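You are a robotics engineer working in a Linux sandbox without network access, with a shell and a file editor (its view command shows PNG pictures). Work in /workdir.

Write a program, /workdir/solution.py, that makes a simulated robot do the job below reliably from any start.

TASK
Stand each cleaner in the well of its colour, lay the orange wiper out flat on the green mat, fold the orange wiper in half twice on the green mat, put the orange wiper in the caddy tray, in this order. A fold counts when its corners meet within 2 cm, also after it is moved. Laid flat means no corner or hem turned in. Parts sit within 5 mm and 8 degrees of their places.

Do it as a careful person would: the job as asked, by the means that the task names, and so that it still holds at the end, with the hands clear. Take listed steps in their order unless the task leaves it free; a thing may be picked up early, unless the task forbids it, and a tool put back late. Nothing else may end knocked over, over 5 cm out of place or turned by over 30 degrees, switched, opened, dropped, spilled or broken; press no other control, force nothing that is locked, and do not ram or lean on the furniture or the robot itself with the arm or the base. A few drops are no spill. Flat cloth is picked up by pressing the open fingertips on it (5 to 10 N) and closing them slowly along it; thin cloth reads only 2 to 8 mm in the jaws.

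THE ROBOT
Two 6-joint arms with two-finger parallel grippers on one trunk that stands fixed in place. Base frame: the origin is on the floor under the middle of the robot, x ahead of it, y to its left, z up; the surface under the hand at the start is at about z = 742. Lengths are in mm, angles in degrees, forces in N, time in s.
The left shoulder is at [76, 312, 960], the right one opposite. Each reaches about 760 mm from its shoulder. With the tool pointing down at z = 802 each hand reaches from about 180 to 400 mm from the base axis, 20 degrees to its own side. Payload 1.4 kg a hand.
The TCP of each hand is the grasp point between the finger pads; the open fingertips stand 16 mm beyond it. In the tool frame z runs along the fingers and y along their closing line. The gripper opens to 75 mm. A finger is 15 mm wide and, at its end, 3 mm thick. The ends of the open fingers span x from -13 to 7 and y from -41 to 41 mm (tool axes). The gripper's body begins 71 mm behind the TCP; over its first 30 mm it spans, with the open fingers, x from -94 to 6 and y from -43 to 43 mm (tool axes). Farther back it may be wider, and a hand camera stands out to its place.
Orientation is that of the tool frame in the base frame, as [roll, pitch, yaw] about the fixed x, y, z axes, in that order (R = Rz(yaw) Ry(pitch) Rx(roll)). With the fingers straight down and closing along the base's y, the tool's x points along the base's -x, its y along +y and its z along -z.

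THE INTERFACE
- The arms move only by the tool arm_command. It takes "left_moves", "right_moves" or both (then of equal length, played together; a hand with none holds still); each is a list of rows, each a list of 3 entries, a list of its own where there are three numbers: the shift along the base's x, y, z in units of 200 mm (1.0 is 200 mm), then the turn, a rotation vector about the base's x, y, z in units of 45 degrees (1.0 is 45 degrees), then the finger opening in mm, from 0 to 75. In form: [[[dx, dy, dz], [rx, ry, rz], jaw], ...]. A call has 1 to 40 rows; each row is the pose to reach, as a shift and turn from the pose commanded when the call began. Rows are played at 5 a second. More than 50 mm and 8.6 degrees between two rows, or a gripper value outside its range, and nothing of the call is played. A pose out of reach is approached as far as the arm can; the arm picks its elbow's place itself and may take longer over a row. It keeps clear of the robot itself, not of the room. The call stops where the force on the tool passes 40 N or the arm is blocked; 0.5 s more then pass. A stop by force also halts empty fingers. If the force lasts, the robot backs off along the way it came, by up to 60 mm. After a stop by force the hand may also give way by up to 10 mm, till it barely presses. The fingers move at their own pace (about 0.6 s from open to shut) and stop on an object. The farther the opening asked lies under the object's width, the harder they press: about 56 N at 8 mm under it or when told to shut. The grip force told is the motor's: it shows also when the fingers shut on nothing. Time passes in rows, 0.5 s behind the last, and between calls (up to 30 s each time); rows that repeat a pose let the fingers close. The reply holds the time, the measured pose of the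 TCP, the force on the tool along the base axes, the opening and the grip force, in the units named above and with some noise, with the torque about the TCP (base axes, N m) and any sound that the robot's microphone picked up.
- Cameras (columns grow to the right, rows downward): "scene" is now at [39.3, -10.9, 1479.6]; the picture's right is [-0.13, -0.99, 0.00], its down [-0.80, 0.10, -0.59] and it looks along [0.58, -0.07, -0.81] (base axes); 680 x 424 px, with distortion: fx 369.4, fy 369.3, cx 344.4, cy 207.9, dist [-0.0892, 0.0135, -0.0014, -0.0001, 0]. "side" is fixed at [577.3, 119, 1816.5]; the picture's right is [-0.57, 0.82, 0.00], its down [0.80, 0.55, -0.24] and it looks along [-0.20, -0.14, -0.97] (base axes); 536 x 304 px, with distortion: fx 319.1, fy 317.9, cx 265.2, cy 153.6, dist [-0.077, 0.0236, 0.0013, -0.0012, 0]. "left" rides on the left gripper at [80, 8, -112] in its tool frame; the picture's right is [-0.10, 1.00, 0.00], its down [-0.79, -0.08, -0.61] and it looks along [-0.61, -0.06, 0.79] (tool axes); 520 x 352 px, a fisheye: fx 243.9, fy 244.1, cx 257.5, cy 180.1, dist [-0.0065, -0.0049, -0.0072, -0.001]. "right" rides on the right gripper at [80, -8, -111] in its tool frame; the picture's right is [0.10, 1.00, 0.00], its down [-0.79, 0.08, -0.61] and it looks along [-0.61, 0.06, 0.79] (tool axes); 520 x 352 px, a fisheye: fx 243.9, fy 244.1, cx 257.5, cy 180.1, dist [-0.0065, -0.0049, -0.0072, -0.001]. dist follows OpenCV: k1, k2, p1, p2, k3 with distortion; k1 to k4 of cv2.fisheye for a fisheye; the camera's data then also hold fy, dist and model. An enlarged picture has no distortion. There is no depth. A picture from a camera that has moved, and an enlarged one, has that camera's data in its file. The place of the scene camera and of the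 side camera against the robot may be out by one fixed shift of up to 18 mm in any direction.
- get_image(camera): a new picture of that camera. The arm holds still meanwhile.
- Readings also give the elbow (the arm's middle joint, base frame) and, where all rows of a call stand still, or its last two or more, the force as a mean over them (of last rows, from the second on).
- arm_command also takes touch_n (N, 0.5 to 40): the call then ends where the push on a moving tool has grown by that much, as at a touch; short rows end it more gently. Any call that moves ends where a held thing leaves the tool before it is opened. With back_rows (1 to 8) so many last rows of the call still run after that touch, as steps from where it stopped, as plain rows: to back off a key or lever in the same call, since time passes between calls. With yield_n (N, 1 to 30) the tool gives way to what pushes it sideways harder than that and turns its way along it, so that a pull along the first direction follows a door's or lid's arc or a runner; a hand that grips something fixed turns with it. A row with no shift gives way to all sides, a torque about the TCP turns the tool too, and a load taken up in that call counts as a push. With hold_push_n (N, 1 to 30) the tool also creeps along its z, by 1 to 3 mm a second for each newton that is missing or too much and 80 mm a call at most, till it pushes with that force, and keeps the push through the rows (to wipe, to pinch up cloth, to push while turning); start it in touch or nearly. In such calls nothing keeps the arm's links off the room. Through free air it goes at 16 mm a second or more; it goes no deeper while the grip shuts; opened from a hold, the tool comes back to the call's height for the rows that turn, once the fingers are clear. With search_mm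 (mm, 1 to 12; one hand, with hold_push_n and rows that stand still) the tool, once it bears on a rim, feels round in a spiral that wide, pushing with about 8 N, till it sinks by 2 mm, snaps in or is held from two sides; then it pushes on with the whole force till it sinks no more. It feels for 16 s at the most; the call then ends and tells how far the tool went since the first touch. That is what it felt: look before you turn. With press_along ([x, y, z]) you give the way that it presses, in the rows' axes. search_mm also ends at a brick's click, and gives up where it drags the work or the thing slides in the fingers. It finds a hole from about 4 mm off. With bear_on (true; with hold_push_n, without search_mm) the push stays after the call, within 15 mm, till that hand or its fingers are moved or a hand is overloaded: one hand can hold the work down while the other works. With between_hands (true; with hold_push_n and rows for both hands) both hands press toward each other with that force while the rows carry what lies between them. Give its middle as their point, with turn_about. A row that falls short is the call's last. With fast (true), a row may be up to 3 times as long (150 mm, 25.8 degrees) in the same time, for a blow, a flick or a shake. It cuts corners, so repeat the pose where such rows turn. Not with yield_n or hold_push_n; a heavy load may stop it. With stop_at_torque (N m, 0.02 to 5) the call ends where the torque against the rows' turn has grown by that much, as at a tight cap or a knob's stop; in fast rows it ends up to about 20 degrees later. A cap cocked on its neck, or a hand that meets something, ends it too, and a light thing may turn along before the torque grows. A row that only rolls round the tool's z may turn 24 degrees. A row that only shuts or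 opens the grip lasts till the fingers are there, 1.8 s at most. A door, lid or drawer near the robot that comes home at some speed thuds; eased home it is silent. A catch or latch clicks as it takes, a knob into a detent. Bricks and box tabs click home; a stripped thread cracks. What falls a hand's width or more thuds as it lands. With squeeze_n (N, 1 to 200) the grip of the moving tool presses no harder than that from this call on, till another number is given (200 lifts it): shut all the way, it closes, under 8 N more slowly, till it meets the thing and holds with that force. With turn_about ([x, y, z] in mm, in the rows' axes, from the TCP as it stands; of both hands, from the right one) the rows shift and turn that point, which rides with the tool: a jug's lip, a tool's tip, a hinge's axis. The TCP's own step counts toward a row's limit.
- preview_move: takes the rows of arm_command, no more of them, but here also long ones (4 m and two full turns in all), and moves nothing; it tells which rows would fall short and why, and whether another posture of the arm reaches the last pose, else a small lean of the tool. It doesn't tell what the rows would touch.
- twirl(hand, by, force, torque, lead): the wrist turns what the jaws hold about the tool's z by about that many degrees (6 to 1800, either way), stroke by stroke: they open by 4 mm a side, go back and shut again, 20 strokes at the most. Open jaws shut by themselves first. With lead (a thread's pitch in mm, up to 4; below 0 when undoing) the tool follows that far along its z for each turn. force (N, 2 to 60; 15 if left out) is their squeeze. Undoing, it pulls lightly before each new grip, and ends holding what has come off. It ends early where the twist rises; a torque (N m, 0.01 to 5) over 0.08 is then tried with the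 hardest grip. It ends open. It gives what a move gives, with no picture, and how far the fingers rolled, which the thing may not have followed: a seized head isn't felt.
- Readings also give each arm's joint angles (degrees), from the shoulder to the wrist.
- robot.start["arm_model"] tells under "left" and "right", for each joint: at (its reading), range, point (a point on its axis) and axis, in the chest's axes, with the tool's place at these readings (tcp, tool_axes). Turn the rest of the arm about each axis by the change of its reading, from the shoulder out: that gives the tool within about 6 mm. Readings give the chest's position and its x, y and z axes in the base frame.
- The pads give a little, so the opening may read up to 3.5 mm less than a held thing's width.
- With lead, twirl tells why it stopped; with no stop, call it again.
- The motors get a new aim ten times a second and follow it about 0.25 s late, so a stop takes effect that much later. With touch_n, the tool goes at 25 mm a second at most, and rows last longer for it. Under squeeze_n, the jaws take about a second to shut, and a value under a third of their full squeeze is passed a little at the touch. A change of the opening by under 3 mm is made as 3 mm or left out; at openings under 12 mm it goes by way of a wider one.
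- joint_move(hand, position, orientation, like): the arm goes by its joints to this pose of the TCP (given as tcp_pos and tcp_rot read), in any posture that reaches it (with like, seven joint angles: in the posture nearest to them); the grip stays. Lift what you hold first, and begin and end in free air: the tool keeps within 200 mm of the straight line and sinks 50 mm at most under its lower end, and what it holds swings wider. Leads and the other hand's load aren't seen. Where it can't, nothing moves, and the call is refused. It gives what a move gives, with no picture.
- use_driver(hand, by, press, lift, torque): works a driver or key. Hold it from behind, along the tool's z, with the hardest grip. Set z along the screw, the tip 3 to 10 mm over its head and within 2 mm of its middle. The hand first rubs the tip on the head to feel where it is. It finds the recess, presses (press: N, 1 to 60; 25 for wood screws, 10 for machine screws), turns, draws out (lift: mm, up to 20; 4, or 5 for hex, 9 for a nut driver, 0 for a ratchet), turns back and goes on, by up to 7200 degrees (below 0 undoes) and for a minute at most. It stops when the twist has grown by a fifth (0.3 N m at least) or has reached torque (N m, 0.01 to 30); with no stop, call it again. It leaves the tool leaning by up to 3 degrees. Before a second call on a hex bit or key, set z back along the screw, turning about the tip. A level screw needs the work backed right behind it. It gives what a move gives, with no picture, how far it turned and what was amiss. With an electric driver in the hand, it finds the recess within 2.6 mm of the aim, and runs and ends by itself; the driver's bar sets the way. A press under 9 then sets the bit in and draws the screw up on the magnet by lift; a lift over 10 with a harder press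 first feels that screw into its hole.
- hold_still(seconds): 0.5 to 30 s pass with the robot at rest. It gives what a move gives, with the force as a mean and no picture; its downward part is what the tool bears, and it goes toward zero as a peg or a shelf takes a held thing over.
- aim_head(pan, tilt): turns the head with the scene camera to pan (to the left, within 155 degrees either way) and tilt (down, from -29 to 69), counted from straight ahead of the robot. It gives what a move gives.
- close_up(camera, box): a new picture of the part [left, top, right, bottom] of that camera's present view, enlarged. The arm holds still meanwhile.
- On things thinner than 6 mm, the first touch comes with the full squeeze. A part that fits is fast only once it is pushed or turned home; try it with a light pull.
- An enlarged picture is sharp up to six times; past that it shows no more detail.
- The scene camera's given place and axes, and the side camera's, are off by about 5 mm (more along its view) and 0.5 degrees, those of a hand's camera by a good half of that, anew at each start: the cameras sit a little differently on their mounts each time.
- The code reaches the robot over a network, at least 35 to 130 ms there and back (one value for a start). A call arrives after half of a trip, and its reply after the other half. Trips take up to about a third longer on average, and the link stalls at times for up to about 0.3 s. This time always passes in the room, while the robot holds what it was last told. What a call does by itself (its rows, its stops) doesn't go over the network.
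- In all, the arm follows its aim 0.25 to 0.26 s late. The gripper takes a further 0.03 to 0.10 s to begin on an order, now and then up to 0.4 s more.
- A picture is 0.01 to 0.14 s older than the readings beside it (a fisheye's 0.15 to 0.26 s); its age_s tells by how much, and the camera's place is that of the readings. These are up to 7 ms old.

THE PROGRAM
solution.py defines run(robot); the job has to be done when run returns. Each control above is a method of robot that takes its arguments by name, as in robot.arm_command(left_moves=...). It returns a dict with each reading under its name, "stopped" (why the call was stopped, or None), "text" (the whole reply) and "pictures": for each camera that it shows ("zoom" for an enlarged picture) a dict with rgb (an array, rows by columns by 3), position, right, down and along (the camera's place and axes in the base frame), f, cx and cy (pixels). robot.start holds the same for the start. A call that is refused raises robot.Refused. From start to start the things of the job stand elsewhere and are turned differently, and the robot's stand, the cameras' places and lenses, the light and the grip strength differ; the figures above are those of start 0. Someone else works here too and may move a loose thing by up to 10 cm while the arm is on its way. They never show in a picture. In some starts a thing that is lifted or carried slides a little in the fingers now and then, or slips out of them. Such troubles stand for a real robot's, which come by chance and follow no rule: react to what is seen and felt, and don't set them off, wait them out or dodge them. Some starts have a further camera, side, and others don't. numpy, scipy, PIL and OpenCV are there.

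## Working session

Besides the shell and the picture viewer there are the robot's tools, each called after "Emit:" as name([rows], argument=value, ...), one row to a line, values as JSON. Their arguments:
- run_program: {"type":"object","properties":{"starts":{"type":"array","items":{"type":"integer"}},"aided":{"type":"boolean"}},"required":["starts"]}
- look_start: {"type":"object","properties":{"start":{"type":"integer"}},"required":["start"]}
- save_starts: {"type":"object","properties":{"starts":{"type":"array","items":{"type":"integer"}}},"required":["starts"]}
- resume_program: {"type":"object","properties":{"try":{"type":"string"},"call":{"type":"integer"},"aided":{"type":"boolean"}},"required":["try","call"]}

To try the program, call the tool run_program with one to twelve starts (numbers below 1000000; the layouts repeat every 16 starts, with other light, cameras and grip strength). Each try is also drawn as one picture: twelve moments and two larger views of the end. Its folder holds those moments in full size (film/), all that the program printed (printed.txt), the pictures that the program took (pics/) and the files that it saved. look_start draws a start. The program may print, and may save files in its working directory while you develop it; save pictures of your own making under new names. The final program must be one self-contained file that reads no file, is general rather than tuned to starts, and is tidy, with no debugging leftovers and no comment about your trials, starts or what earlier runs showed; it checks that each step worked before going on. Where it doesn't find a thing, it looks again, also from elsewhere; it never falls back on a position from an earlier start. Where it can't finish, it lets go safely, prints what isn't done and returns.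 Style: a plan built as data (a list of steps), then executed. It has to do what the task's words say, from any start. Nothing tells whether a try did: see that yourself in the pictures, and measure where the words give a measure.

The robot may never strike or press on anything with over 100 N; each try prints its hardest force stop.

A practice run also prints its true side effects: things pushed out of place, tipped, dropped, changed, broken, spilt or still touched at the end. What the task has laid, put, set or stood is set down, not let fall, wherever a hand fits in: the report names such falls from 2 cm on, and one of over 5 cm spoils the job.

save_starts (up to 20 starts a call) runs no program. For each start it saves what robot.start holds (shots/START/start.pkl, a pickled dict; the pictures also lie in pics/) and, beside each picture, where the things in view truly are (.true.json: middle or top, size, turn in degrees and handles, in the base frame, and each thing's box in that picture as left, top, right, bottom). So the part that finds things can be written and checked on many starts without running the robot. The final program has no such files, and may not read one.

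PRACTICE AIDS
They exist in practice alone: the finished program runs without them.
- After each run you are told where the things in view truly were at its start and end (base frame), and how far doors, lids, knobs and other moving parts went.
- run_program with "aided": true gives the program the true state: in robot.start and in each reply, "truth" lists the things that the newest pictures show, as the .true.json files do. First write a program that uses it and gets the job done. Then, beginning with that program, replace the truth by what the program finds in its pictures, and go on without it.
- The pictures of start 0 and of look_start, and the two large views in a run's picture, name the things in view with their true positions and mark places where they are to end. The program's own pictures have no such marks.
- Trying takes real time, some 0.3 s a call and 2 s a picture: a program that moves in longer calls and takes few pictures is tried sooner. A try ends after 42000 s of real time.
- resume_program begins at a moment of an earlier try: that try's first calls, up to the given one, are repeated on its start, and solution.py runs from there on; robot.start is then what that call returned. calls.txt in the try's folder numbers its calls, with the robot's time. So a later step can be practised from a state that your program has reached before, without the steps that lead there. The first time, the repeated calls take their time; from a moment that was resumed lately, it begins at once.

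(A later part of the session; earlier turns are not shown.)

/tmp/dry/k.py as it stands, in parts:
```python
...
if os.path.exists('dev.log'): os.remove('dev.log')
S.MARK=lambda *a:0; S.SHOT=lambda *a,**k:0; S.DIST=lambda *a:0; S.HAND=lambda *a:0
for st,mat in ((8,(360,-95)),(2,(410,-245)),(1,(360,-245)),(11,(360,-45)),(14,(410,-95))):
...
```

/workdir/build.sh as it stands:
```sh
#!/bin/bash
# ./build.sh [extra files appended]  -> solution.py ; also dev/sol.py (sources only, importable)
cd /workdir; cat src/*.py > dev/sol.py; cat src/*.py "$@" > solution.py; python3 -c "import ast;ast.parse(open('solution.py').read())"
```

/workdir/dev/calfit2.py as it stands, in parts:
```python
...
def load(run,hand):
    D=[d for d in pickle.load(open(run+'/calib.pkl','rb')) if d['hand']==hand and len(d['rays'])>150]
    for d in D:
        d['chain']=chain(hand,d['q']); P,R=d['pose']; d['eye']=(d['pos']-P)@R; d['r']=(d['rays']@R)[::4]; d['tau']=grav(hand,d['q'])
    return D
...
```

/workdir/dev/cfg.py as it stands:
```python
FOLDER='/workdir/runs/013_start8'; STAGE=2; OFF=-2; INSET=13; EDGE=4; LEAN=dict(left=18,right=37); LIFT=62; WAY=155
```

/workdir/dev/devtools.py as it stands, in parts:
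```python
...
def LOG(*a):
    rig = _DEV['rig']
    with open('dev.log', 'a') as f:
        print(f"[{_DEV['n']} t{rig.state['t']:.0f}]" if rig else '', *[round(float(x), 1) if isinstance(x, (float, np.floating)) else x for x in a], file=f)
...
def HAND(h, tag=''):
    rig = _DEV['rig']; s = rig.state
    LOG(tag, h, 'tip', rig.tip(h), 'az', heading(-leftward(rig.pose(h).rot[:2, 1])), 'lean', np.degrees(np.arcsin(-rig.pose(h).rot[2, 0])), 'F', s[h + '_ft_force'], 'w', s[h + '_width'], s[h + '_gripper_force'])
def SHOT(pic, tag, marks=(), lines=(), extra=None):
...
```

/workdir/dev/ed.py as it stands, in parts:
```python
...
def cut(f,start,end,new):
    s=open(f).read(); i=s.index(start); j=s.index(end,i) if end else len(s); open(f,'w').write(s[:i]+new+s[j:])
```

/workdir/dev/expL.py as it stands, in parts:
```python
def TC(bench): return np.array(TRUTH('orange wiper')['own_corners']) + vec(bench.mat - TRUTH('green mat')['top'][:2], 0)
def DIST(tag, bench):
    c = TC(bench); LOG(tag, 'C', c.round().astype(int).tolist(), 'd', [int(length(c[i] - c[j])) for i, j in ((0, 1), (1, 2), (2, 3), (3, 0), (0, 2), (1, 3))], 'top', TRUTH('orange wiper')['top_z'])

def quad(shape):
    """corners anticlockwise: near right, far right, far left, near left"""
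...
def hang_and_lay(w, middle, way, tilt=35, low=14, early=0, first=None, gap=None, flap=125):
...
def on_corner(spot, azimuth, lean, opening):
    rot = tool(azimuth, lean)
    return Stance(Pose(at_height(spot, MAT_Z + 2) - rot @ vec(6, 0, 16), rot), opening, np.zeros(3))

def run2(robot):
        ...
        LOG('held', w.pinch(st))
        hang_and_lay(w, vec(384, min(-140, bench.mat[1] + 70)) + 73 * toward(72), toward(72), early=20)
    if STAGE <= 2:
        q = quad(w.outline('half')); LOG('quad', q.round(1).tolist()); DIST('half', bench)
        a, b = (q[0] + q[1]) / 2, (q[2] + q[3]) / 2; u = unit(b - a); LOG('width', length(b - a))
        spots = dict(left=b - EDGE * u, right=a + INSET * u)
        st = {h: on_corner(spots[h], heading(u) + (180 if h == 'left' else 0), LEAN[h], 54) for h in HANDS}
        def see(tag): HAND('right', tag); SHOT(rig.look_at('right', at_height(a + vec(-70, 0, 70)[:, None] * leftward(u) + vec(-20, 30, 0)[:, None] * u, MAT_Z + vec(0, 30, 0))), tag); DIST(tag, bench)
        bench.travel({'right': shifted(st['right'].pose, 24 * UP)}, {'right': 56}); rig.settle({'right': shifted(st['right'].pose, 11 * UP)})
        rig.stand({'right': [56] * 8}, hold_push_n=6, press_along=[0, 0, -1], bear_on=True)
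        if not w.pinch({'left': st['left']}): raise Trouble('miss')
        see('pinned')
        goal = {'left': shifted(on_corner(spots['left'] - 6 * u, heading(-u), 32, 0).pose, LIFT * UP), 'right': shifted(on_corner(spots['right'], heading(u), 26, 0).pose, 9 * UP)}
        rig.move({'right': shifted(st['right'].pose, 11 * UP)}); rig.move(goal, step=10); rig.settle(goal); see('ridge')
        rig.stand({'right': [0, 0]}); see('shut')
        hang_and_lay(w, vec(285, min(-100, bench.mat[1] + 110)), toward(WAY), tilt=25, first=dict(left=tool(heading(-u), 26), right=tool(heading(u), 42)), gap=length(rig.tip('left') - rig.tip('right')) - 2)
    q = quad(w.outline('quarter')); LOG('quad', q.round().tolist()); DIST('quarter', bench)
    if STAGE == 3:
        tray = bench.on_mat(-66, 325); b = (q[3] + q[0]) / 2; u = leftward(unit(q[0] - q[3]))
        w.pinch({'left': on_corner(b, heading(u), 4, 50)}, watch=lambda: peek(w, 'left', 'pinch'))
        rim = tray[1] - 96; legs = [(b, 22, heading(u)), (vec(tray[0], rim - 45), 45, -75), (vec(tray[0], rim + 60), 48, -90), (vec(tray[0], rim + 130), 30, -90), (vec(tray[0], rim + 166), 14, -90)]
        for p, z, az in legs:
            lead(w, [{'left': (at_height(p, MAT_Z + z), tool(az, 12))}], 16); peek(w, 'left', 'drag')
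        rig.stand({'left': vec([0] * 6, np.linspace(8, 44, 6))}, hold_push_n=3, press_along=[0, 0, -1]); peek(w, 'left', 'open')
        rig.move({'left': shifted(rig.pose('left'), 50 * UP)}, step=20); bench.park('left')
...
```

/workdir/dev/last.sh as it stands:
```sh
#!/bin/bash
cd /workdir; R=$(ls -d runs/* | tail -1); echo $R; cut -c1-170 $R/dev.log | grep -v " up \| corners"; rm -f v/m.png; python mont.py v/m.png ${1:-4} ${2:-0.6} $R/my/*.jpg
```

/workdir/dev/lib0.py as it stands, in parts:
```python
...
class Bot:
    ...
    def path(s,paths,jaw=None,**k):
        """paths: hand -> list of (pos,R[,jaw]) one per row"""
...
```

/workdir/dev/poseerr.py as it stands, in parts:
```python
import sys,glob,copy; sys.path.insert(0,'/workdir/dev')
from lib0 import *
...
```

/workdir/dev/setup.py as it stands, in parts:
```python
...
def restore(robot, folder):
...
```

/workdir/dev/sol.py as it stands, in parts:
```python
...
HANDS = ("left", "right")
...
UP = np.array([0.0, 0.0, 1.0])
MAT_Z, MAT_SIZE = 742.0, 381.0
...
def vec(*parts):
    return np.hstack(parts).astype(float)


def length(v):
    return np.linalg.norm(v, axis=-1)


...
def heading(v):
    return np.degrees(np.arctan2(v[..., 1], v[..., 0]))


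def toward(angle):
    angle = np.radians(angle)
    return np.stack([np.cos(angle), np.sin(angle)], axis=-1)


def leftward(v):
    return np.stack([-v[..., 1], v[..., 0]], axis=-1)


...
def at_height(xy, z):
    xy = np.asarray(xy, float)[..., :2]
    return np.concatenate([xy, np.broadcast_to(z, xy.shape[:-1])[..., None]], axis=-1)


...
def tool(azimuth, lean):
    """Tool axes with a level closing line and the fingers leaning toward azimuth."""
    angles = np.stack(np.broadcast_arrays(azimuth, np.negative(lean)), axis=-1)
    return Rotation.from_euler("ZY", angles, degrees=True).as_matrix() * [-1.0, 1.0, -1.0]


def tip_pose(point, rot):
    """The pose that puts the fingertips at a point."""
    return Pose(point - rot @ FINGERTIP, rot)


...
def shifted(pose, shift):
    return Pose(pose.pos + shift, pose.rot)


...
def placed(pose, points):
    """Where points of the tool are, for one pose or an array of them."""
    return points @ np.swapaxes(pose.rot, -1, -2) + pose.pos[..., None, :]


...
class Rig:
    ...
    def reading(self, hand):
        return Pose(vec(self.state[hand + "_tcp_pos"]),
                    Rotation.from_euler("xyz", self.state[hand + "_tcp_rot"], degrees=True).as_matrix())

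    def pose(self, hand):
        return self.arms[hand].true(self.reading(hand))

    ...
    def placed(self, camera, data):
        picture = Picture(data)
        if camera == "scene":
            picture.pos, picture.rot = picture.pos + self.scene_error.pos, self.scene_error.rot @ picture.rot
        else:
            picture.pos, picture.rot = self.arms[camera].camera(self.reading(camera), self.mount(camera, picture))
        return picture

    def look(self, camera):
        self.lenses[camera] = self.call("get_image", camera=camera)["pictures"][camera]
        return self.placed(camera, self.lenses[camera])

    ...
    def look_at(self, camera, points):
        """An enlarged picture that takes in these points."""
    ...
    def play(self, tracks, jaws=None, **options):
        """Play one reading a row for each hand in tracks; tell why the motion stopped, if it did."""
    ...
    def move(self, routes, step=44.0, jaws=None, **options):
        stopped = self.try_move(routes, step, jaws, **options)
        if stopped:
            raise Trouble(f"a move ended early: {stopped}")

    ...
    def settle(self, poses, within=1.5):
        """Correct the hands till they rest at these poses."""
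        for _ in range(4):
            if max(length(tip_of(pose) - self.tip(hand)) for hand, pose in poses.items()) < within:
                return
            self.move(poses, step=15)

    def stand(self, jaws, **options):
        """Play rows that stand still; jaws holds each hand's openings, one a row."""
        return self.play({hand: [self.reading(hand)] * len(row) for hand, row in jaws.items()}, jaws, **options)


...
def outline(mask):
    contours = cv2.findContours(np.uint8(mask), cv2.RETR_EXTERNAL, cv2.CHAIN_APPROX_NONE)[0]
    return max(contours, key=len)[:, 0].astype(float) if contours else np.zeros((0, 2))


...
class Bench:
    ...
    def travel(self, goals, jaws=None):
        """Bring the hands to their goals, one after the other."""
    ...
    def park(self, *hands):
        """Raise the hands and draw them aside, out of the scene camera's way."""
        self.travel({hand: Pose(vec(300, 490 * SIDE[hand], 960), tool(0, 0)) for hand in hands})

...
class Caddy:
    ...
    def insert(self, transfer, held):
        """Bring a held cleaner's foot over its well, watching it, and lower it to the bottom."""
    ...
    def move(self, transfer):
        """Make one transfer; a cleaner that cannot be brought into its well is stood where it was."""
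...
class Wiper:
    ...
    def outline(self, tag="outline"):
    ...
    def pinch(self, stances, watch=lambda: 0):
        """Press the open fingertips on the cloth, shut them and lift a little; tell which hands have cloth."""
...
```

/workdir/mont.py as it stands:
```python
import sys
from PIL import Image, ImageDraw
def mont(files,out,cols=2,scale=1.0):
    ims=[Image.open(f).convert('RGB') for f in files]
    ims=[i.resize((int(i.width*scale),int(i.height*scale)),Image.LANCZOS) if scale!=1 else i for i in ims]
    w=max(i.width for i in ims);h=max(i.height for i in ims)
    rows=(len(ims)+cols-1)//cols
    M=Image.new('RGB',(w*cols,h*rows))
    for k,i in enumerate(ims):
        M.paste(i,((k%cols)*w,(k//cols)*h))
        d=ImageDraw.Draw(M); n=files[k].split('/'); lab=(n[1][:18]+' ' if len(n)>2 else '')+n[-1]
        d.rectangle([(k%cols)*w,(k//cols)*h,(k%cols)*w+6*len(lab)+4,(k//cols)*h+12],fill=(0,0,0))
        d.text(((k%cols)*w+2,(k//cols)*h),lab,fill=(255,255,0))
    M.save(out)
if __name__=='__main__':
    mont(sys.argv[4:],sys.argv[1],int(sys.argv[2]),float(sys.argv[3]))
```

View /workdir/v/m.png

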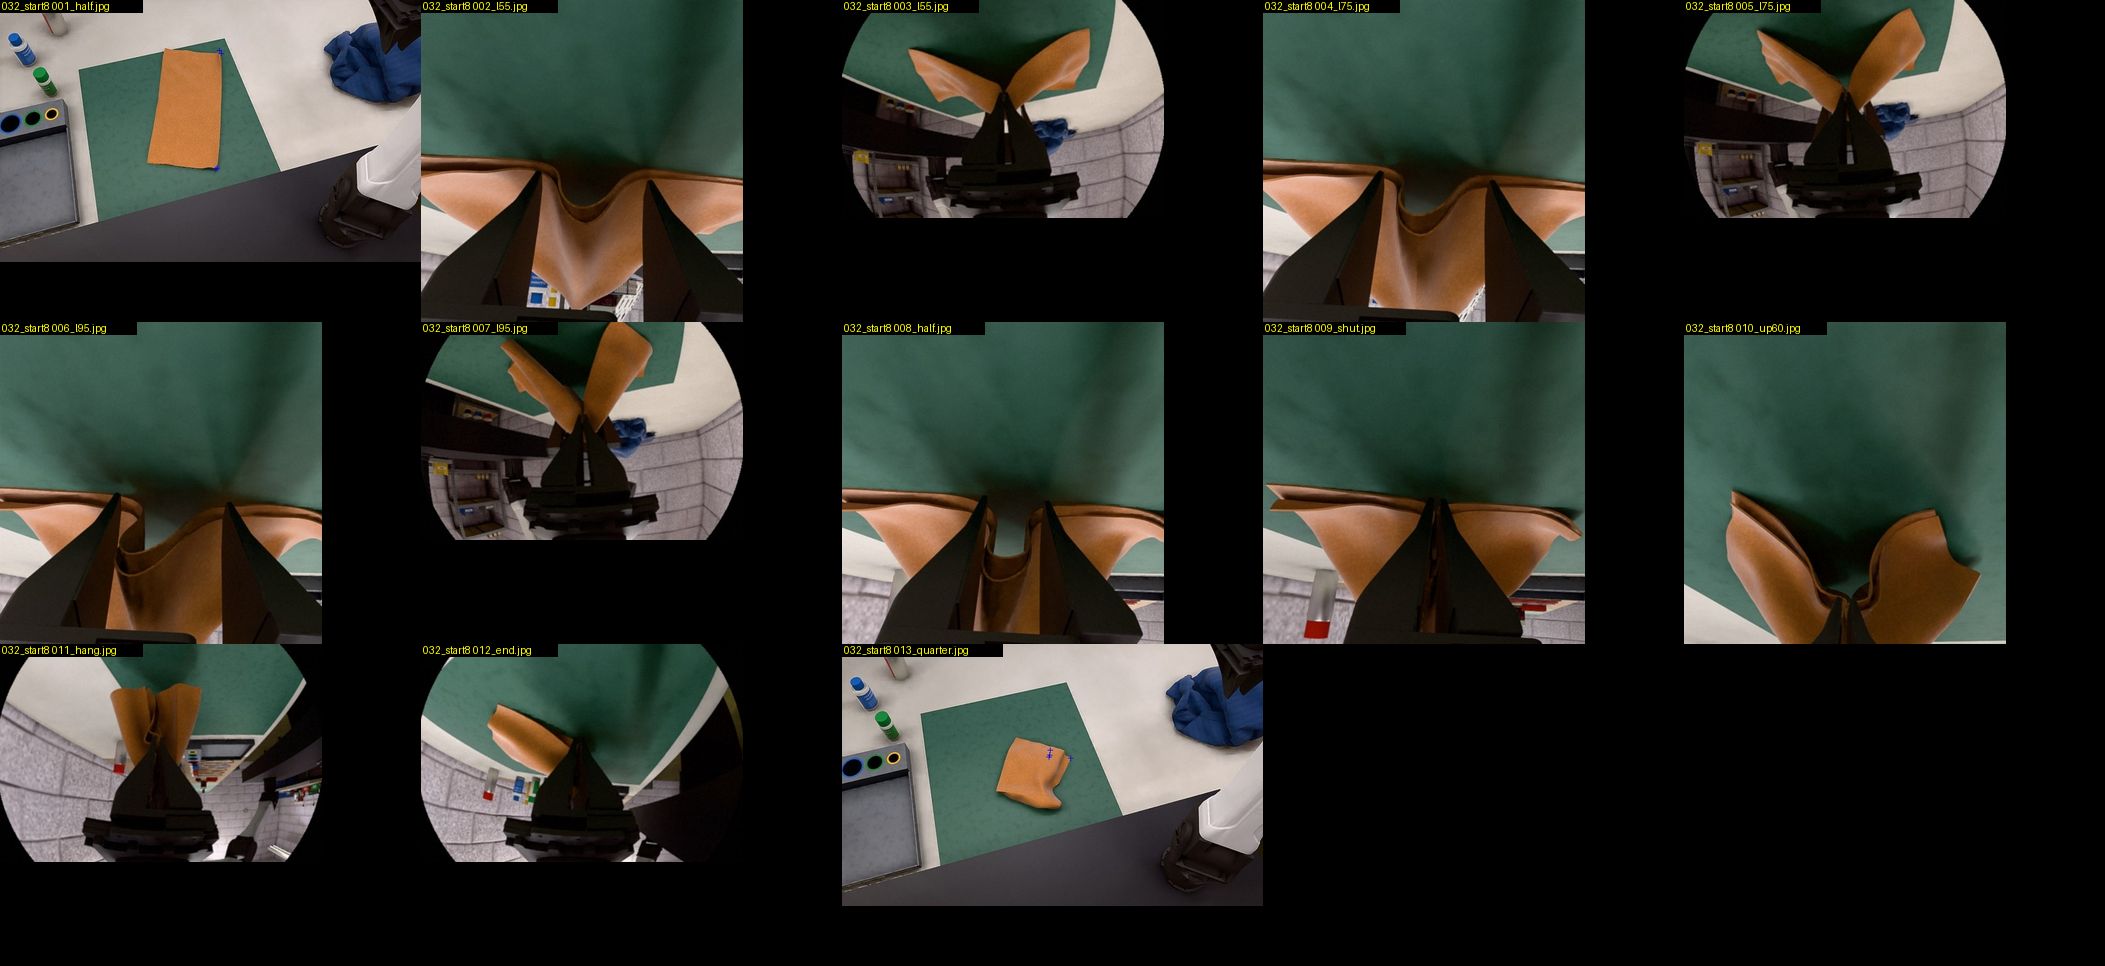

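```bash
cd /workdir && python - <<'E'
import pickle,glob,numpy as np
np.set_printoptions(precision=1,suppress=True)
for f in sorted(glob.glob('runs/032_start8/my/*.pkl'))[1:]:
    d=pickle.load(open(f,'rb'))
    print(f[-12:],[( (p+R@[6,0,16]), round(np.degrees(np.arcsin(-R[2,0])))) for p,R in d['poses'].values()])
E
python - <<'E'
import sys; sys.path.insert(0,'/workdir/dev')
from ed import *
cut('/workdir/dev/expL.py',"        bench.travel({'right': shifted(st['right'].pose, 24 * UP)}","    q = quad(w.outline('quarter'))",'''        def low(h): return placed(rig.pose(h), vec(6, 0, 16)[None])[0]
        def rel(tag):
            rig.look('right'); frame = np.array([vec(u, 0), vec(leftward(u), 0), UP])
            LOG(tag, 'left', frame @ (low('left') - low('right')), 'corners', ((TC(bench) - low('right')) @ frame.T).round().astype(int).tolist())
        def at(h, spot, lean, z): return shifted(on_corner(spot, heading(u) + (180 if h == 'left' else 0), lean, 0).pose, z * UP)
        bench.travel({'right': shifted(st['right'].pose, 24 * UP)}, {'right': 60})
        for more in (0, 3, 6):
            if w.pinch({'left': on_corner(spots['left'] - more * u, heading(-u), LEAN['left'], 54)}): break
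        see('pinched')
        goal = {'left': at('left', spots['left'] - 18 * u, 24, LIFT), 'right': at('right', spots['right'], LEAN['right'], 7)}
        rig.move(goal, step=10); rig.settle(goal); see('ridge'); rel('ridge')
        rig.stand({'right': [0, 0]}); see('shut'); rel('shut')
        gap = length(low('left') - low('right')); p = low('left')[:2]
        rig.move({'left': [at('left', p, 24, LIFT)] * 2, 'right': [at('right', p - 0.98 * gap * u, 36, LIFT / 2), at('right', p - gap * u, 27, LIFT - 4)]}, step=12); rel('level')
        for ll, lr, g in ((24, 27, 0), (24, 40, 0), (36, 27, 0), (24, 27, 8), (24, 27, 0)):
            rig.move({'left': at('left', p, ll, 150), 'right': at('right', p - (gap + g) * u, lr, 146)}, step=15); rel(f'hang {ll} {lr} {g}')
            for h in HANDS: HAND(h)
            SHOT(rig.look_at('scene', at_height(p + vec(40, -190)[:, None] * u, vec(740, 930))), 'hang')
        hang_and_lay(w, vec(285, min(-100, bench.mat[1] + 110)), toward(WAY), tilt=25)
''')
E
echo "FOLDER='/workdir/runs/013_start8'; STAGE=2; OFF=-2; INSET=6; EDGE=-2; LEAN=dict(left=18,right=44); LIFT=65; WAY=158" > dev/cfg.py
./build.sh dev/devtools.py dev/setup.py dev/expL.py dev/cfg.py; sed -n 68,95p dev/expL.py | cut -c1-120; cat dev/ed.py; ls shots/8/pics
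```

```text
/002_l55.pkl [(array([405.6, -69.2, 800.9]), 35), (array([ 362.1, -184.3,  750.1]), 36)]
/003_l55.pkl [(array([405.6, -69.2, 800.9]), 35), (array([ 362.1, -184.3,  750.1]), 36)]
/004_l75.pkl [(array([402.3, -79.9, 818.7]), 40), (array([ 362.1, -184.3,  750. ]), 36)]
/005_l75.pkl [(array([402.3, -79.9, 818.7]), 40), (array([ 362.1, -184.3,  750. ]), 36)]
/006_l95.pkl [(array([398.1, -90.3, 838.8]), 40), (array([ 362.1, -184.3,  750.1]), 36)]
/007_l95.pkl [(array([398.1, -90.3, 838.8]), 40), (array([ 362.1, -184.3,  750.1]), 36)]
008_half.pkl [(array([398.1, -90.3, 838.9]), 40), (array([ 362.1, -184.3,  750.1]), 36)]
009_shut.pkl [(array([398.1, -90.3, 838.9]), 40), (array([ 362. , -184.2,  750.1]), 36)]
010_up60.pkl [(array([406.9, -68.1, 806.7]), 19), (array([ 361.8, -185.6,  802.3]), 36)]
011_hang.pkl [(array([478.6, -98.4, 891.6]), 37), (array([ 441.6, -217.3,  891.8]), 36)]
/012_end.pkl [(array([307. , -40.5, 750.5]), 33), (array([ 269.9, -160. ,  750.7]), 33)]
_quarter.pkl [(array([292.9, 488.2, 941.3]), 0), (array([ 295.6, -487.2,  947.9]), 1)]
        st = {h: Stance(tip_pose(at_height(p + OFF * v, MAT_Z + 2), tool(heading(-u), l)), 52, np.zeros(3)) for h, p, l 
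        LOG('held', w.pinch(st))
        hang_and_lay(w, vec(384, min(-140, bench.mat[1] + 70)) + 73 * toward(72), toward(72), early=20)
    if STAGE <= 2:
        q = quad(w.outline('half')); LOG('quad', q.round(1).tolist()); DIST('half', bench)
        a, b = (q[0] + q[1]) / 2, (q[2] + q[3]) / 2; u = unit(b - a); LOG('width', length(b - a))
        spots = dict(left=b - EDGE * u, right=a + INSET * u)
        st = {h: on_corner(spots[h], heading(u) + (180 if h == 'left' else 0), LEAN[h], 54) for h in HANDS}
        def see(tag): HAND('right', tag); SHOT(rig.look_at('right', at_height(a + vec(-70, 0, 70)[:, None] * leftward(u)
        def low(h): return placed(rig.pose(h), vec(6, 0, 16)[None])[0]
        def rel(tag):
            rig.look('right'); frame = np.array([vec(u, 0), vec(leftward(u), 0), UP])
            LOG(tag, 'left', frame @ (low('left') - low('right')), 'corners', ((TC(bench) - low('right')) @ frame.T).rou
        def at(h, spot, lean, z): return shifted(on_corner(spot, heading(u) + (180 if h == 'left' else 0), lean, 0).pose
        bench.travel({'right': shifted(st['right'].pose, 24 * UP)}, {'right': 60})
        for more in (0, 3, 6):
            if w.pinch({'left': on_corner(spots['left'] - more * u, heading(-u), LEAN['left'], 54)}): break
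        see('pinched')
        goal = {'left': at('left', spots['left'] - 18 * u, 24, LIFT), 'right': at('right', spots['right'], LEAN['right']
        rig.move(goal, step=10); rig.settle(goal); see('ridge'); rel('ridge')
        rig.stand({'right': [0, 0]}); see('shut'); rel('shut')
        gap = length(low('left') - low('right')); p = low('left')[:2]
        rig.move({'left': [at('left', p, 24, LIFT)] * 2, 'right': [at('right', p - 0.98 * gap * u, 36, LIFT / 2), at('ri
        for ll, lr, g in ((24, 27, 0), (24, 40, 0), (36, 27, 0), (24, 27, 8), (24, 27, 0)):
            rig.move({'left': at('left', p, ll, 150), 'right': at('right', p - (gap + g) * u, lr, 146)}, step=15); rel(f
            for h in HANDS: HAND(h)
            SHOT(rig.look_at('scene', at_height(p + vec(40, -190)[:, None] * u, vec(740, 930))), 'hang')
        hang_and_lay(w, vec(285, min(-100, bench.mat[1] + 110)), toward(WAY), tilt=25)
def sub(f,a,b):
    s=open(f).read(); assert s.count(a)==1,(f,a,s.count(a)); open(f,'w').write(s.replace(a,b))
def cut(f,start,end,new):
    s=open(f).read(); i=s.index(start); j=s.index(end,i) if end else len(s); open(f,'w').write(s[:i]+new+s[j:])
000_left.json
000_left.png
000_left.true.json
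000_right.json
000_right.png
000_right.true.json
000_scene.json
000_scene.png
000_scene.true.json
000_side.json
000_side.png
000_side.true.json
```

```bash
cd /tmp/dry && sed -i 's/S.MARK=lambda \*a:0;/S.TC=lambda b:np.zeros((4,3)); S.MARK=lambda *a:0;/' k.py && timeout 500 python k.py 2>&1 | head -24
```

```text
(360, -95)
   half 5 room/clear/gap [ 7. 99. 99. 99.]
   quarter 47 room/clear/gap [ 8. 13. 19. 61.]
[99 99 99 99] 5.988713026046753
(410, -245)
   half 3 room/clear/gap [12. 94. 99. 99.]
   quarter 46 room/clear/gap [-11.  -2.  19.  66.]
[99 99 99 99] 5.227579116821289
(360, -245)
   half 3 room/clear/gap [15. 99. 99. 99.]
   quarter 46 room/clear/gap [-11.  -6.  19.  66.]
[99 99 99 99] 7.3198020458221436
(360, -45)
   half 4 room/clear/gap [13. 99. 99. 99.]
   quarter 47 room/clear/gap [ 8. 13. 19. 61.]
[99 99 99 99] 5.364745378494263
(410, -95)
   half 5 room/clear/gap [14. 99. 99. 99.]
   quarter 47 room/clear/gap [ 8. 13. 19. 61.]
[99 99 99 99] 6.819786787033081
```

Emit:
resume_program(try="036_start8", call=159, aided=true)

```text
start 8: the program ran to its end; ended at 383 s after 53 calls; force stops 0; side effects: none; picture: runs/037_start8/film.png
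truly, at the start (base frame, mm): contact cleaner can middle [688.0, 130.0, 802.0], turned 134.0 degrees; alcohol bottle middle [607.0, 212.0, 790.0], turned -26.0 degrees; swab tube middle [502.0, 162.0, 785.0], turned -116.0 degrees; grease pen middle [617.0, 310.0, 795.0], turned -88.0 degrees; orange wiper middle [334.0, -63.0, 764.0], its own corners [[382.0, 26.0, 750.0], [389.0, -71.0, 743.0], [308.0, -124.0, 743.0], [319.0, 15.0, 789.0]], 21% lying open; green mat top [360.0, -95.0, 742.0], turned 90.0 degrees; caddy tray top [294.0, 230.0, 744.0], turned 90.0 degrees; cleaning caddy middle [325.0, 230.0, 759.0], turned -90.0 degrees; black plug middle [422.0, 407.0, 746.0], turned -90.0 degrees; black lead middle [294.0, 431.0, 743.0]; black plug middle [422.0, 455.0, 746.0], turned -90.0 degrees; blue plug middle [422.0, 509.0, 746.0], turned -90.0 degrees; blue lead middle [294.0, 533.0, 743.0]; blue plug middle [422.0, 557.0, 746.0], turned -90.0 degrees; brown plug middle [422.0, 611.0, 746.0], turned -90.0 degrees; brown lead middle [294.0, 635.0, 743.0]
truly, at the end (base frame, mm): contact cleaner can middle [688.0, 130.0, 802.0], turned 134.0 degrees; alcohol bottle middle [607.0, 212.0, 790.0], turned -26.0 degrees; swab tube middle [502.0, 162.0, 785.0], turned -116.0 degrees; grease pen middle [617.0, 310.0, 795.0], turned -88.0 degrees; orange wiper middle [344.0, -135.0, 748.0], its own corners [[400.0, -230.0, 743.0], [360.0, -199.0, 743.0], [353.0, -208.0, 743.0], [396.0, -229.0, 754.0]], 28% lying open; green mat top [360.0, -95.0, 742.0], turned 90.0 degrees; caddy tray top [294.0, 230.0, 744.0], turned 90.0 degrees; blue lead middle [294.0, 533.0, 743.0]; black lead middle [294.0, 431.0, 743.0]; blue work t-shirt middle [374.0, -616.0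, 786.0], its own corners (two of the hem, then the upper outer ends) [[472.0, -659.0, 742.0], [440.0, -640.0, 741.0], [471.0, -576.0, 770.0], [470.0, -590.0, 744.0]], the middle of its top edge [315.0, -595.0, 819.0], 12% lying open; blue plug middle [422.0, 509.0, 746.0], turned -90.0 degrees; black plug middle [422.0, 455.0, 746.0], turned -90.0 degrees; blue plug middle [422.0, 557.0, 746.0], turned -90.0 degrees; black plug middle [422.0, 407.0, 746.0], turned -90.0 degrees; brown lead middle [294.0, 635.0, 743.0]; brown plug middle [422.0, 611.0, 746.0], turned -90.0 degrees
```

```bash
cd /workdir && dev/last.sh 5 0.6
```

```text
runs/037_start8
[1 t326] quad [[219.8, -150.2], [493.8, -249.0], [544.8, -115.2], [270.3, -15.1]]
[1 t326] half C [[497, -248, 746], [222, -148, 751], [220, -144, 753], [498, -243, 758]] d [292, 4, 295, 13, 295, 291] top 758.0
[1 t326] width 143.7
[9 t341] down [406.5 -68.  747.8] left tip [406.  -67.6 743.6] az -110.5 lean 18.2 F [0.6, 0.5, 5.1] w 54.0 0.1
[10 t343] shut left tip [401.3 -66.7 743. ] az -110.3 lean 18.8 F [0.6, -0.9, 9.3] w 2.3 56.1
[11 t345] pinched right tip [ 358.4 -192.1  774.8] az 69.0 lean 43.7 F [-0.2, 0.5, 1.8] w 60.0 0.1
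[12 t345] pinched C [[498, -241, 746], [234, -131, 753], [235, -126, 753], [499, -236, 758]] d [286, 5, 286, 13, 287, 285] top 780.0
[17 t350] ridge right tip [ 360.8 -190.7  757. ] az 69.5 lean 44.3 F [-1.5, 1.2, 0.8] w 60.0 0.2
[18 t350] ridge C [[499, -239, 743], [250, -122, 754], [252, -118, 754], [498, -233, 760]] d [275, 4, 271, 18, 275, 271] top 831.0
[20 t352] shut right tip [ 359.7 -189.7  757.1] az 69.3 lean 44.2 F [0.0, -0.1, 0.1] w 3.0 56.3
[21 t352] shut C [[486, -238, 743], [256, -126, 755], [258, -125, 755], [481, -232, 759]] d [256, 2, 247, 17, 254, 248] top 830.0
[26 t356]  left tip [398.6 -80.5 895.9] az -110.7 lean 23.5 F [-1.9, 2.0, 1.8] w 2.3 56.2
[26 t356]  right tip [ 357.2 -202.   892.6] az 69.5 lean 27.1 F [-0.5, 0.9, -1.5] w 3.0 56.3
[29 t357]  left tip [397.3 -81.6 896.7] az -110.8 lean 24.4 F [0.0, -0.2, 0.1] w 2.3 55.5
[29 t357]  right tip [ 356.1 -205.4  895.9] az 68.8 lean 39.3 F [2.5, -0.9, 0.2] w 3.0 56.1
[32 t359]  left tip [402.2 -82.8 895.6] az -110.7 lean 35.6 F [5.4, -4.8, -0.3] w 2.3 56.1
[32 t359]  right tip [ 359.  -201.3  895.4] az 69.9 lean 27.7 F [-3.3, -0.2, -1.3] w 3.0 56.0
[35 t360]  left tip [397.  -84.4 899.3] az -111.3 lean 24.7 F [-0.2, -0.9, 0.5] w 2.3 56.0
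[35 t360]  right tip [ 354.5 -209.   894.2] az 68.9 lean 26.9 F [-0.4, 1.2, -2.2] w 3.0 56.3
[38 t361]  left tip [396.7 -79.7 894.1] az -110.6 lean 23.9 F [1.7, -2.5, 0.6] w 2.3 56.0
[38 t361]  right tip [ 356.4 -203.9  894.5] az 69.5 lean 27.0 F [1.4, -0.5, 0.5] w 3.0 56.5
[39 t361] swivel -4.0
[40 t364] lifted left tip [397.3 -80.6 897.4] az -110.4 lean 28.5 F [-1.8, 0.9, -1.3] w 2.3 55.7
[40 t364] lifted right tip [ 358.4 -204.6  901.2] az 69.4 lean 31.3 F [-0.3, 0.3, -1.7] w 3.0 55.6
[42 t366] hang C [[445, -224, 743], [416, -206, 776], [406, -215, 775], [468, -237, 745]] d [47, 13, 72, 26, 51, 68] top 904.0
[44 t369] end C [[395, -220, 743], [355, -189, 743], [347, -197, 743], [387, -220, 753]] d [50, 11, 47, 12, 53, 45] top 779.0
[44 t369] end left tip [310.1 -40.1 755.2] az -113.3 lean 24.8 F [1.9, -1.7, -1.0] w 2.3 55.7
[44 t369] end right tip [ 267.6 -160.9  756.9] az 73.1 lean 35.6 F [0.6, 0.6, 3.3] w 3.0 56.0
[50 t383] quad [[258.0, -161.0], [391.0, -222.0], [451.0, -87.0], [299.0, -34.0]]
[50 t383] quarter C [[395, -220, 743], [355, -189, 743], [348, -198, 743], [391, -219, 754]] d [50, 11, 49, 11, 51, 48] top 770.0
```

View /workdir/v/m.png

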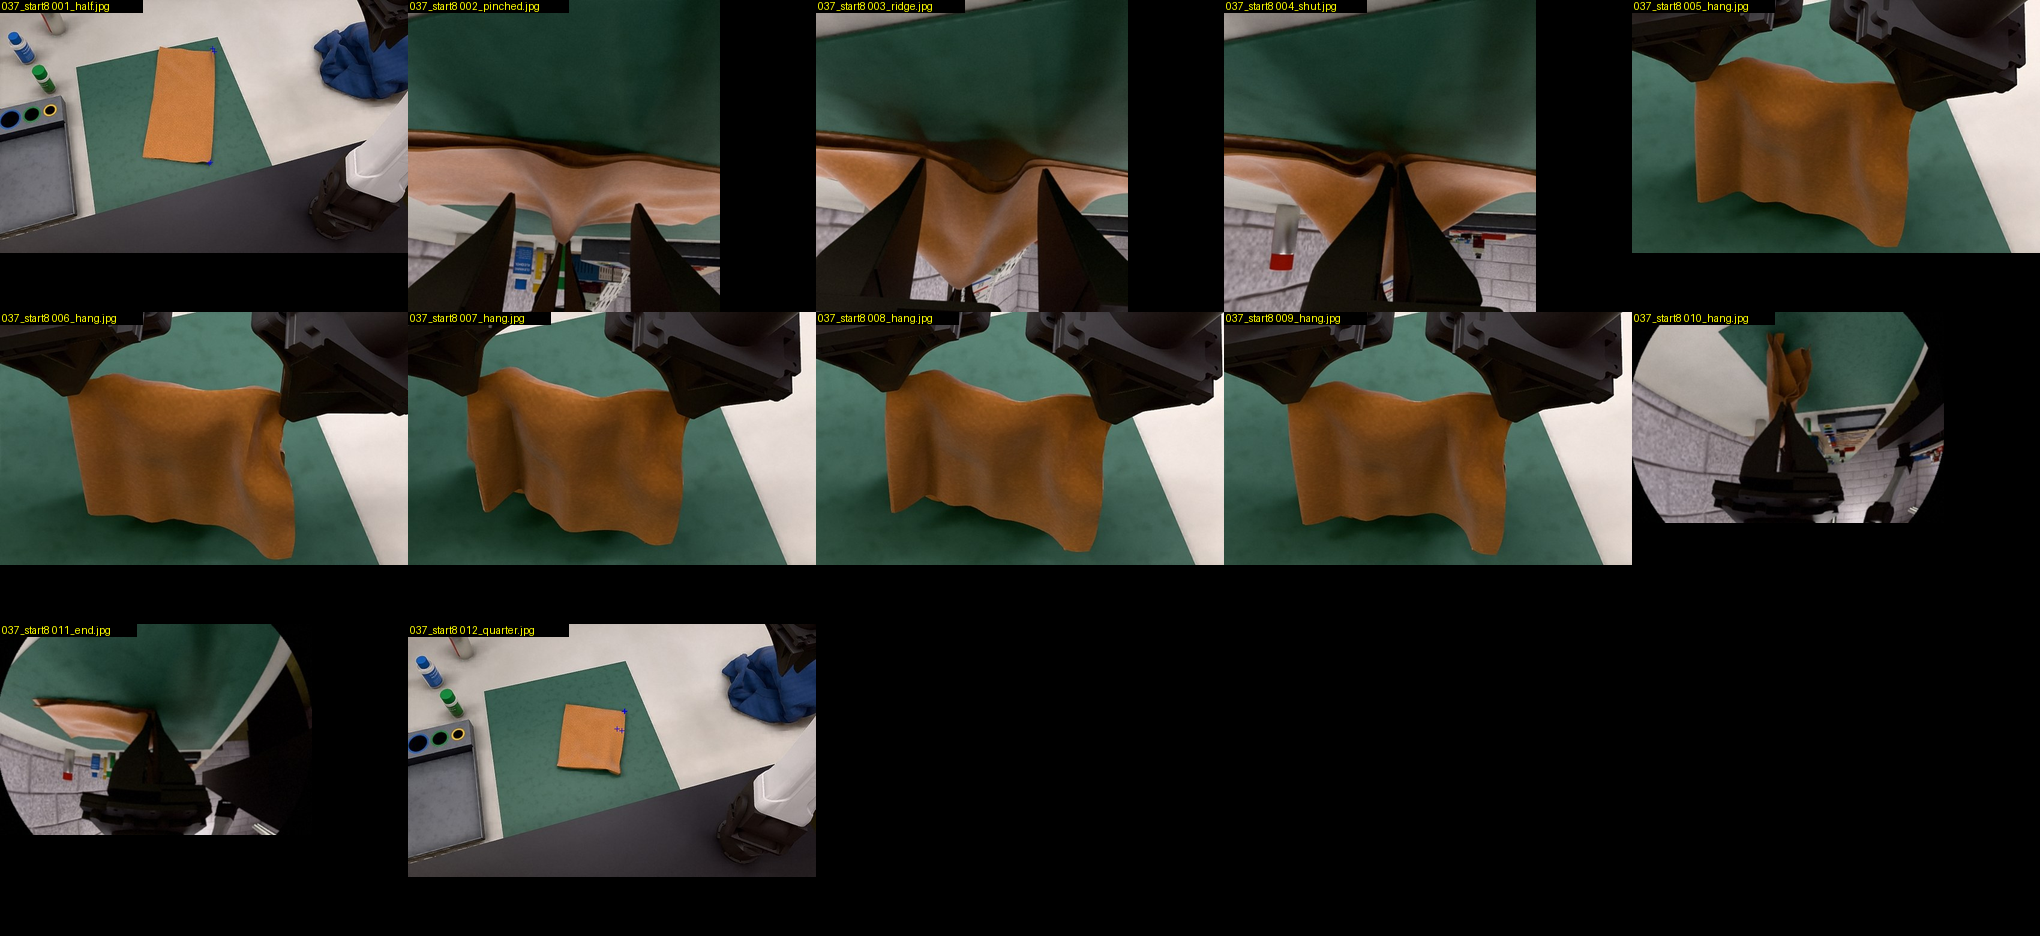

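```bash
cd /workdir && grep " left \[" runs/037_start8/dev.log | cut -c1-200; sed -i 's/ up \\| corners"/ up \\|half corners\\|quarter corners\\|flat corners"/' dev/last.sh; cat dev/last.sh | tail -1
```

```text
[19 t350] ridge left [119.2  -1.1  60.6] corners [[7, -147, -8], [28, 128, 3], [33, 127, 3], [12, -144, 9]]
[22 t352] shut left [119.9  -2.4  60.5] corners [[2, -136, -8], [26, 119, 4], [28, 118, 4], [6, -129, 8]]
[24 t354] level left [134.   -0.    5.4] corners [[10, -121, -61], [16, 103, -54], [18, 102, -53], [14, -116, -46]]
[26 t356] hang 24 27 0 left [137.4   4.1   3.6] corners [[1, -16, -143], [19, 41, -107], [0, 45, -103], [3, -37, -132]]
[29 t357] hang 24 40 0 left [138.4   5.1   1.9] corners [[-6, -27, -133], [3, 47, -96], [-14, 49, -91], [-3, -49, -120]]
[32 t359] hang 36 27 0 left [134.2   1.5  -0.3] corners [[6, -5, -144], [17, 39, -107], [0, 38, -104], [9, -29, -134]]
[35 t360] hang 24 27 8 left [140.7   4.    5.3] corners [[4, -5, -144], [17, 40, -107], [1, 39, -105], [6, -30, -134]]
[38 t361] hang 24 27 0 left [139.6   6.1  -0.2] corners [[-8, -10, -141], [9, 41, -106], [-5, 43, -102], [-8, -33, -130]]
cd /workdir; R=$(ls -d runs/* | tail -1); echo $R; cut -c1-170 $R/dev.log | grep -v " up \|half corners\|quarter corners\|flat corners"; rm -f v/m.png; python mont.py v/m.png ${1:-4} ${2:-0.6} $R/my/*.jpg
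```

```bash
cd /workdir
tail -3 runs/037_start8/calls.txt; cat > dev/expO.py <<'E'

def run2(robot):
    rig, bench, w = restore(robot, FOLDER)
    q = quad(w.outline('quarter')); LOG('quad', q.round().tolist()); DIST('quarter', bench)
    u = toward(68); v = leftward(u); c = q.mean(axis=0)
    def view(tag): SHOT(rig.look_at('right', at_height(q + 0.2 * (q - c), MAT_Z)), tag); DIST(tag, bench); HAND('right')
    bench.travel({'right': tip_pose(at_height(q[1] + 30 * v - 25 * u, MAT_Z + 35), tool(68, 40))}, {'right': 75}); view('side')
    spot = c + 15 * u - 5 * v
    bench.travel({'right': tip_pose(at_height(spot, MAT_Z + 35), tool(-22, 0))}, {'right': 70}); view('above')
    rig.settle({'right': tip_pose(at_height(spot, MAT_Z + 18), tool(-22, 0))})
    rig.stand({'right': [70] * 8}, hold_push_n=2, press_along=[0, 0, -1]); view('down')
    for k in range(3):
        r = rig.reading('right')
        rig.play({'right': [shifted(r, vec(d * v, 0)) for d in (4, 8, 12, 16, 18)]}, hold_push_n=2, press_along=[0, 0, -1]); view('drag')
    rig.move({'right': shifted(rig.pose('right'), 30 * UP)}, step=15); view('up')
    bench.travel({'right': tip_pose(at_height(q[1] + 80 * v - 25 * u, MAT_Z + 35), tool(68, 40))}, {'right': 75}); view('side')
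    bench.park('right'); q = quad(w.outline('quarter')); LOG('quad', q.round().tolist()); DIST('quarter', bench)
E
./build.sh dev/devtools.py dev/setup.py dev/expL.py dev/expO.py dev/cfg.py
```

```text
210 379.1 s arm_command
211 383.2 s arm_command
212 383.3 s close_up
```

Emit:
resume_program(try="037_start8", call=212, aided=true)

```text
start 8: the program ran to its end; ended at 410 s after 24 calls; force stops 0; side effects: none; picture: runs/038_start8/film.png
truly, at the start (base frame, mm): contact cleaner can middle [688.0, 130.0, 802.0], turned 134.0 degrees; alcohol bottle middle [607.0, 212.0, 790.0], turned -26.0 degrees; swab tube middle [502.0, 162.0, 785.0], turned -116.0 degrees; grease pen middle [617.0, 310.0, 795.0], turned -88.0 degrees; orange wiper middle [334.0, -63.0, 764.0], its own corners [[382.0, 26.0, 750.0], [389.0, -71.0, 743.0], [308.0, -124.0, 743.0], [319.0, 15.0, 789.0]], 21% lying open; green mat top [360.0, -95.0, 742.0], turned 90.0 degrees; caddy tray top [294.0, 230.0, 744.0], turned 90.0 degrees; cleaning caddy middle [325.0, 230.0, 759.0], turned -90.0 degrees; black plug middle [422.0, 407.0, 746.0], turned -90.0 degrees; black lead middle [294.0, 431.0, 743.0]; black plug middle [422.0, 455.0, 746.0], turned -90.0 degrees; blue plug middle [422.0, 509.0, 746.0], turned -90.0 degrees; blue lead middle [294.0, 533.0, 743.0]; blue plug middle [422.0, 557.0, 746.0], turned -90.0 degrees; brown plug middle [422.0, 611.0, 746.0], turned -90.0 degrees; brown lead middle [294.0, 635.0, 743.0]
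truly, at the end (base frame, mm): contact cleaner can middle [688.0, 130.0, 802.0], turned 134.0 degrees; alcohol bottle middle [607.0, 212.0, 790.0], turned -26.0 degrees; swab tube middle [502.0, 162.0, 785.0], turned -116.0 degrees; grease pen middle [617.0, 310.0, 795.0], turned -88.0 degrees; orange wiper middle [322.0, -124.0, 748.0], its own corners [[373.0, -211.0, 743.0], [350.0, -205.0, 744.0], [353.0, -210.0, 743.0], [359.0, -210.0, 760.0]], 26% lying open; green mat top [360.0, -95.0, 742.0], turned 90.0 degrees; caddy tray top [294.0, 230.0, 744.0], turned 90.0 degrees; blue work t-shirt middle [374.0, -616.0, 786.0], its own corners (two of the hem, then the upper outer ends) [[472.0, -659.0, 742.0], [440.0, -640.0, 741.0], [471.0, -576.0, 770.0], [470.0, -590.0, 744.0]], the middle of its top edge [315.0, -595.0, 819.0], 12% lying open; blue lead middle [294.0, 533.0, 743.0]; black lead middle [294.0, 431.0, 743.0]; blue plug middle [422.0, 509.0, 746.0], turned -90.0 degrees; black plug middle [422.0, 455.0, 746.0], turned -90.0 degrees; blue plug middle [422.0, 557.0, 746.0], turned -90.0 degrees; black plug middle [422.0, 407.0, 746.0], turned -90.0 degrees; brown lead middle [294.0, 635.0, 743.0]; brown plug middle [422.0, 611.0, 746.0], turned -90.0 degrees
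```

```bash
cd /workdir && dev/last.sh 5 0.65
```

```text
runs/038_start8
[1 t383] quad [[258.0, -162.0], [391.0, -222.0], [451.0, -87.0], [299.0, -34.0]]
[1 t383] quarter C [[395, -220, 743], [355, -189, 743], [348, -198, 743], [391, -219, 754]] d [50, 11, 49, 11, 51, 48] top 770.0
[3 t387] side C [[395, -220, 743], [355, -189, 743], [348, -198, 743], [391, -219, 754]] d [50, 11, 49, 11, 51, 48] top 770.0
[3 t387]  right tip [ 351.4 -236.1  774.9] az 67.4 lean 39.4 F [-0.1, 0.1, 1.9] w 74.9 0.1
[5 t391] above C [[395, -220, 743], [355, -189, 743], [348, -198, 743], [391, -219, 754]] d [50, 11, 49, 11, 51, 48] top 770.0
[5 t391]  right tip [ 361.4 -112.6  778.2] az -21.6 lean 0.5 F [-0.6, -0.3, 1.2] w 69.9 0.1
[9 t396] down C [[395, -220, 743], [355, -189, 743], [348, -198, 743], [391, -219, 754]] d [50, 11, 49, 11, 51, 48] top 770.0
[9 t396]  right tip [ 362.2 -114.1  753.7] az -22.3 lean -0.0 F [-1.0, -0.1, 0.9] w 69.9 0.1
[11 t397] drag C [[394, -218, 743], [355, -189, 743], [348, -198, 743], [388, -215, 755]] d [48, 11, 45, 13, 50, 43] top 766.0
[11 t397]  right tip [ 352.5 -109.8  749.3] az -21.8 lean 1.4 F [4.7, -1.5, 7.4] w 69.9 0.2
[13 t399] drag C [[379, -209, 745], [355, -190, 743], [347, -199, 743], [375, -204, 769]] d [30, 12, 38, 24, 33, 35] top 769.0
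[13 t399]  right tip [ 338.3 -103.2  749.5] az -21.7 lean 2.3 F [4.6, -1.3, 5.4] w 69.9 0.2
[15 t401] drag C [[370, -201, 743], [345, -195, 744], [347, -199, 743], [357, -200, 759]] d [25, 4, 18, 20, 23, 19] top 766.0
[15 t401]  right tip [320.8 -96.3 749.7] az -21.8 lean 2.3 F [4.9, -1.4, 4.9] w 69.9 0.1
[17 t402]  right tip [311.6 -96.8 778.1] az -22.0 lean 0.3 F [1.4, 0.4, -2.0] w 69.9 0.1
[19 t407] side C [[368, -201, 743], [345, -195, 744], [348, -200, 743], [354, -200, 760]] d [23, 5, 18, 22, 20, 19] top 765.0
[19 t407]  right tip [ 306.4 -213.2  778.1] az 67.8 lean 39.3 F [0.1, 0.6, 1.5] w 74.9 0.0
[21 t410] quad [[223.0, -156.0], [363.0, -203.0], [415.0, -68.0], [283.0, -24.0]]
[21 t410] quarter C [[368, -201, 743], [345, -195, 744], [348, -200, 743], [354, -200, 760]] d [23, 5, 18, 22, 20, 19] top 765.0
```

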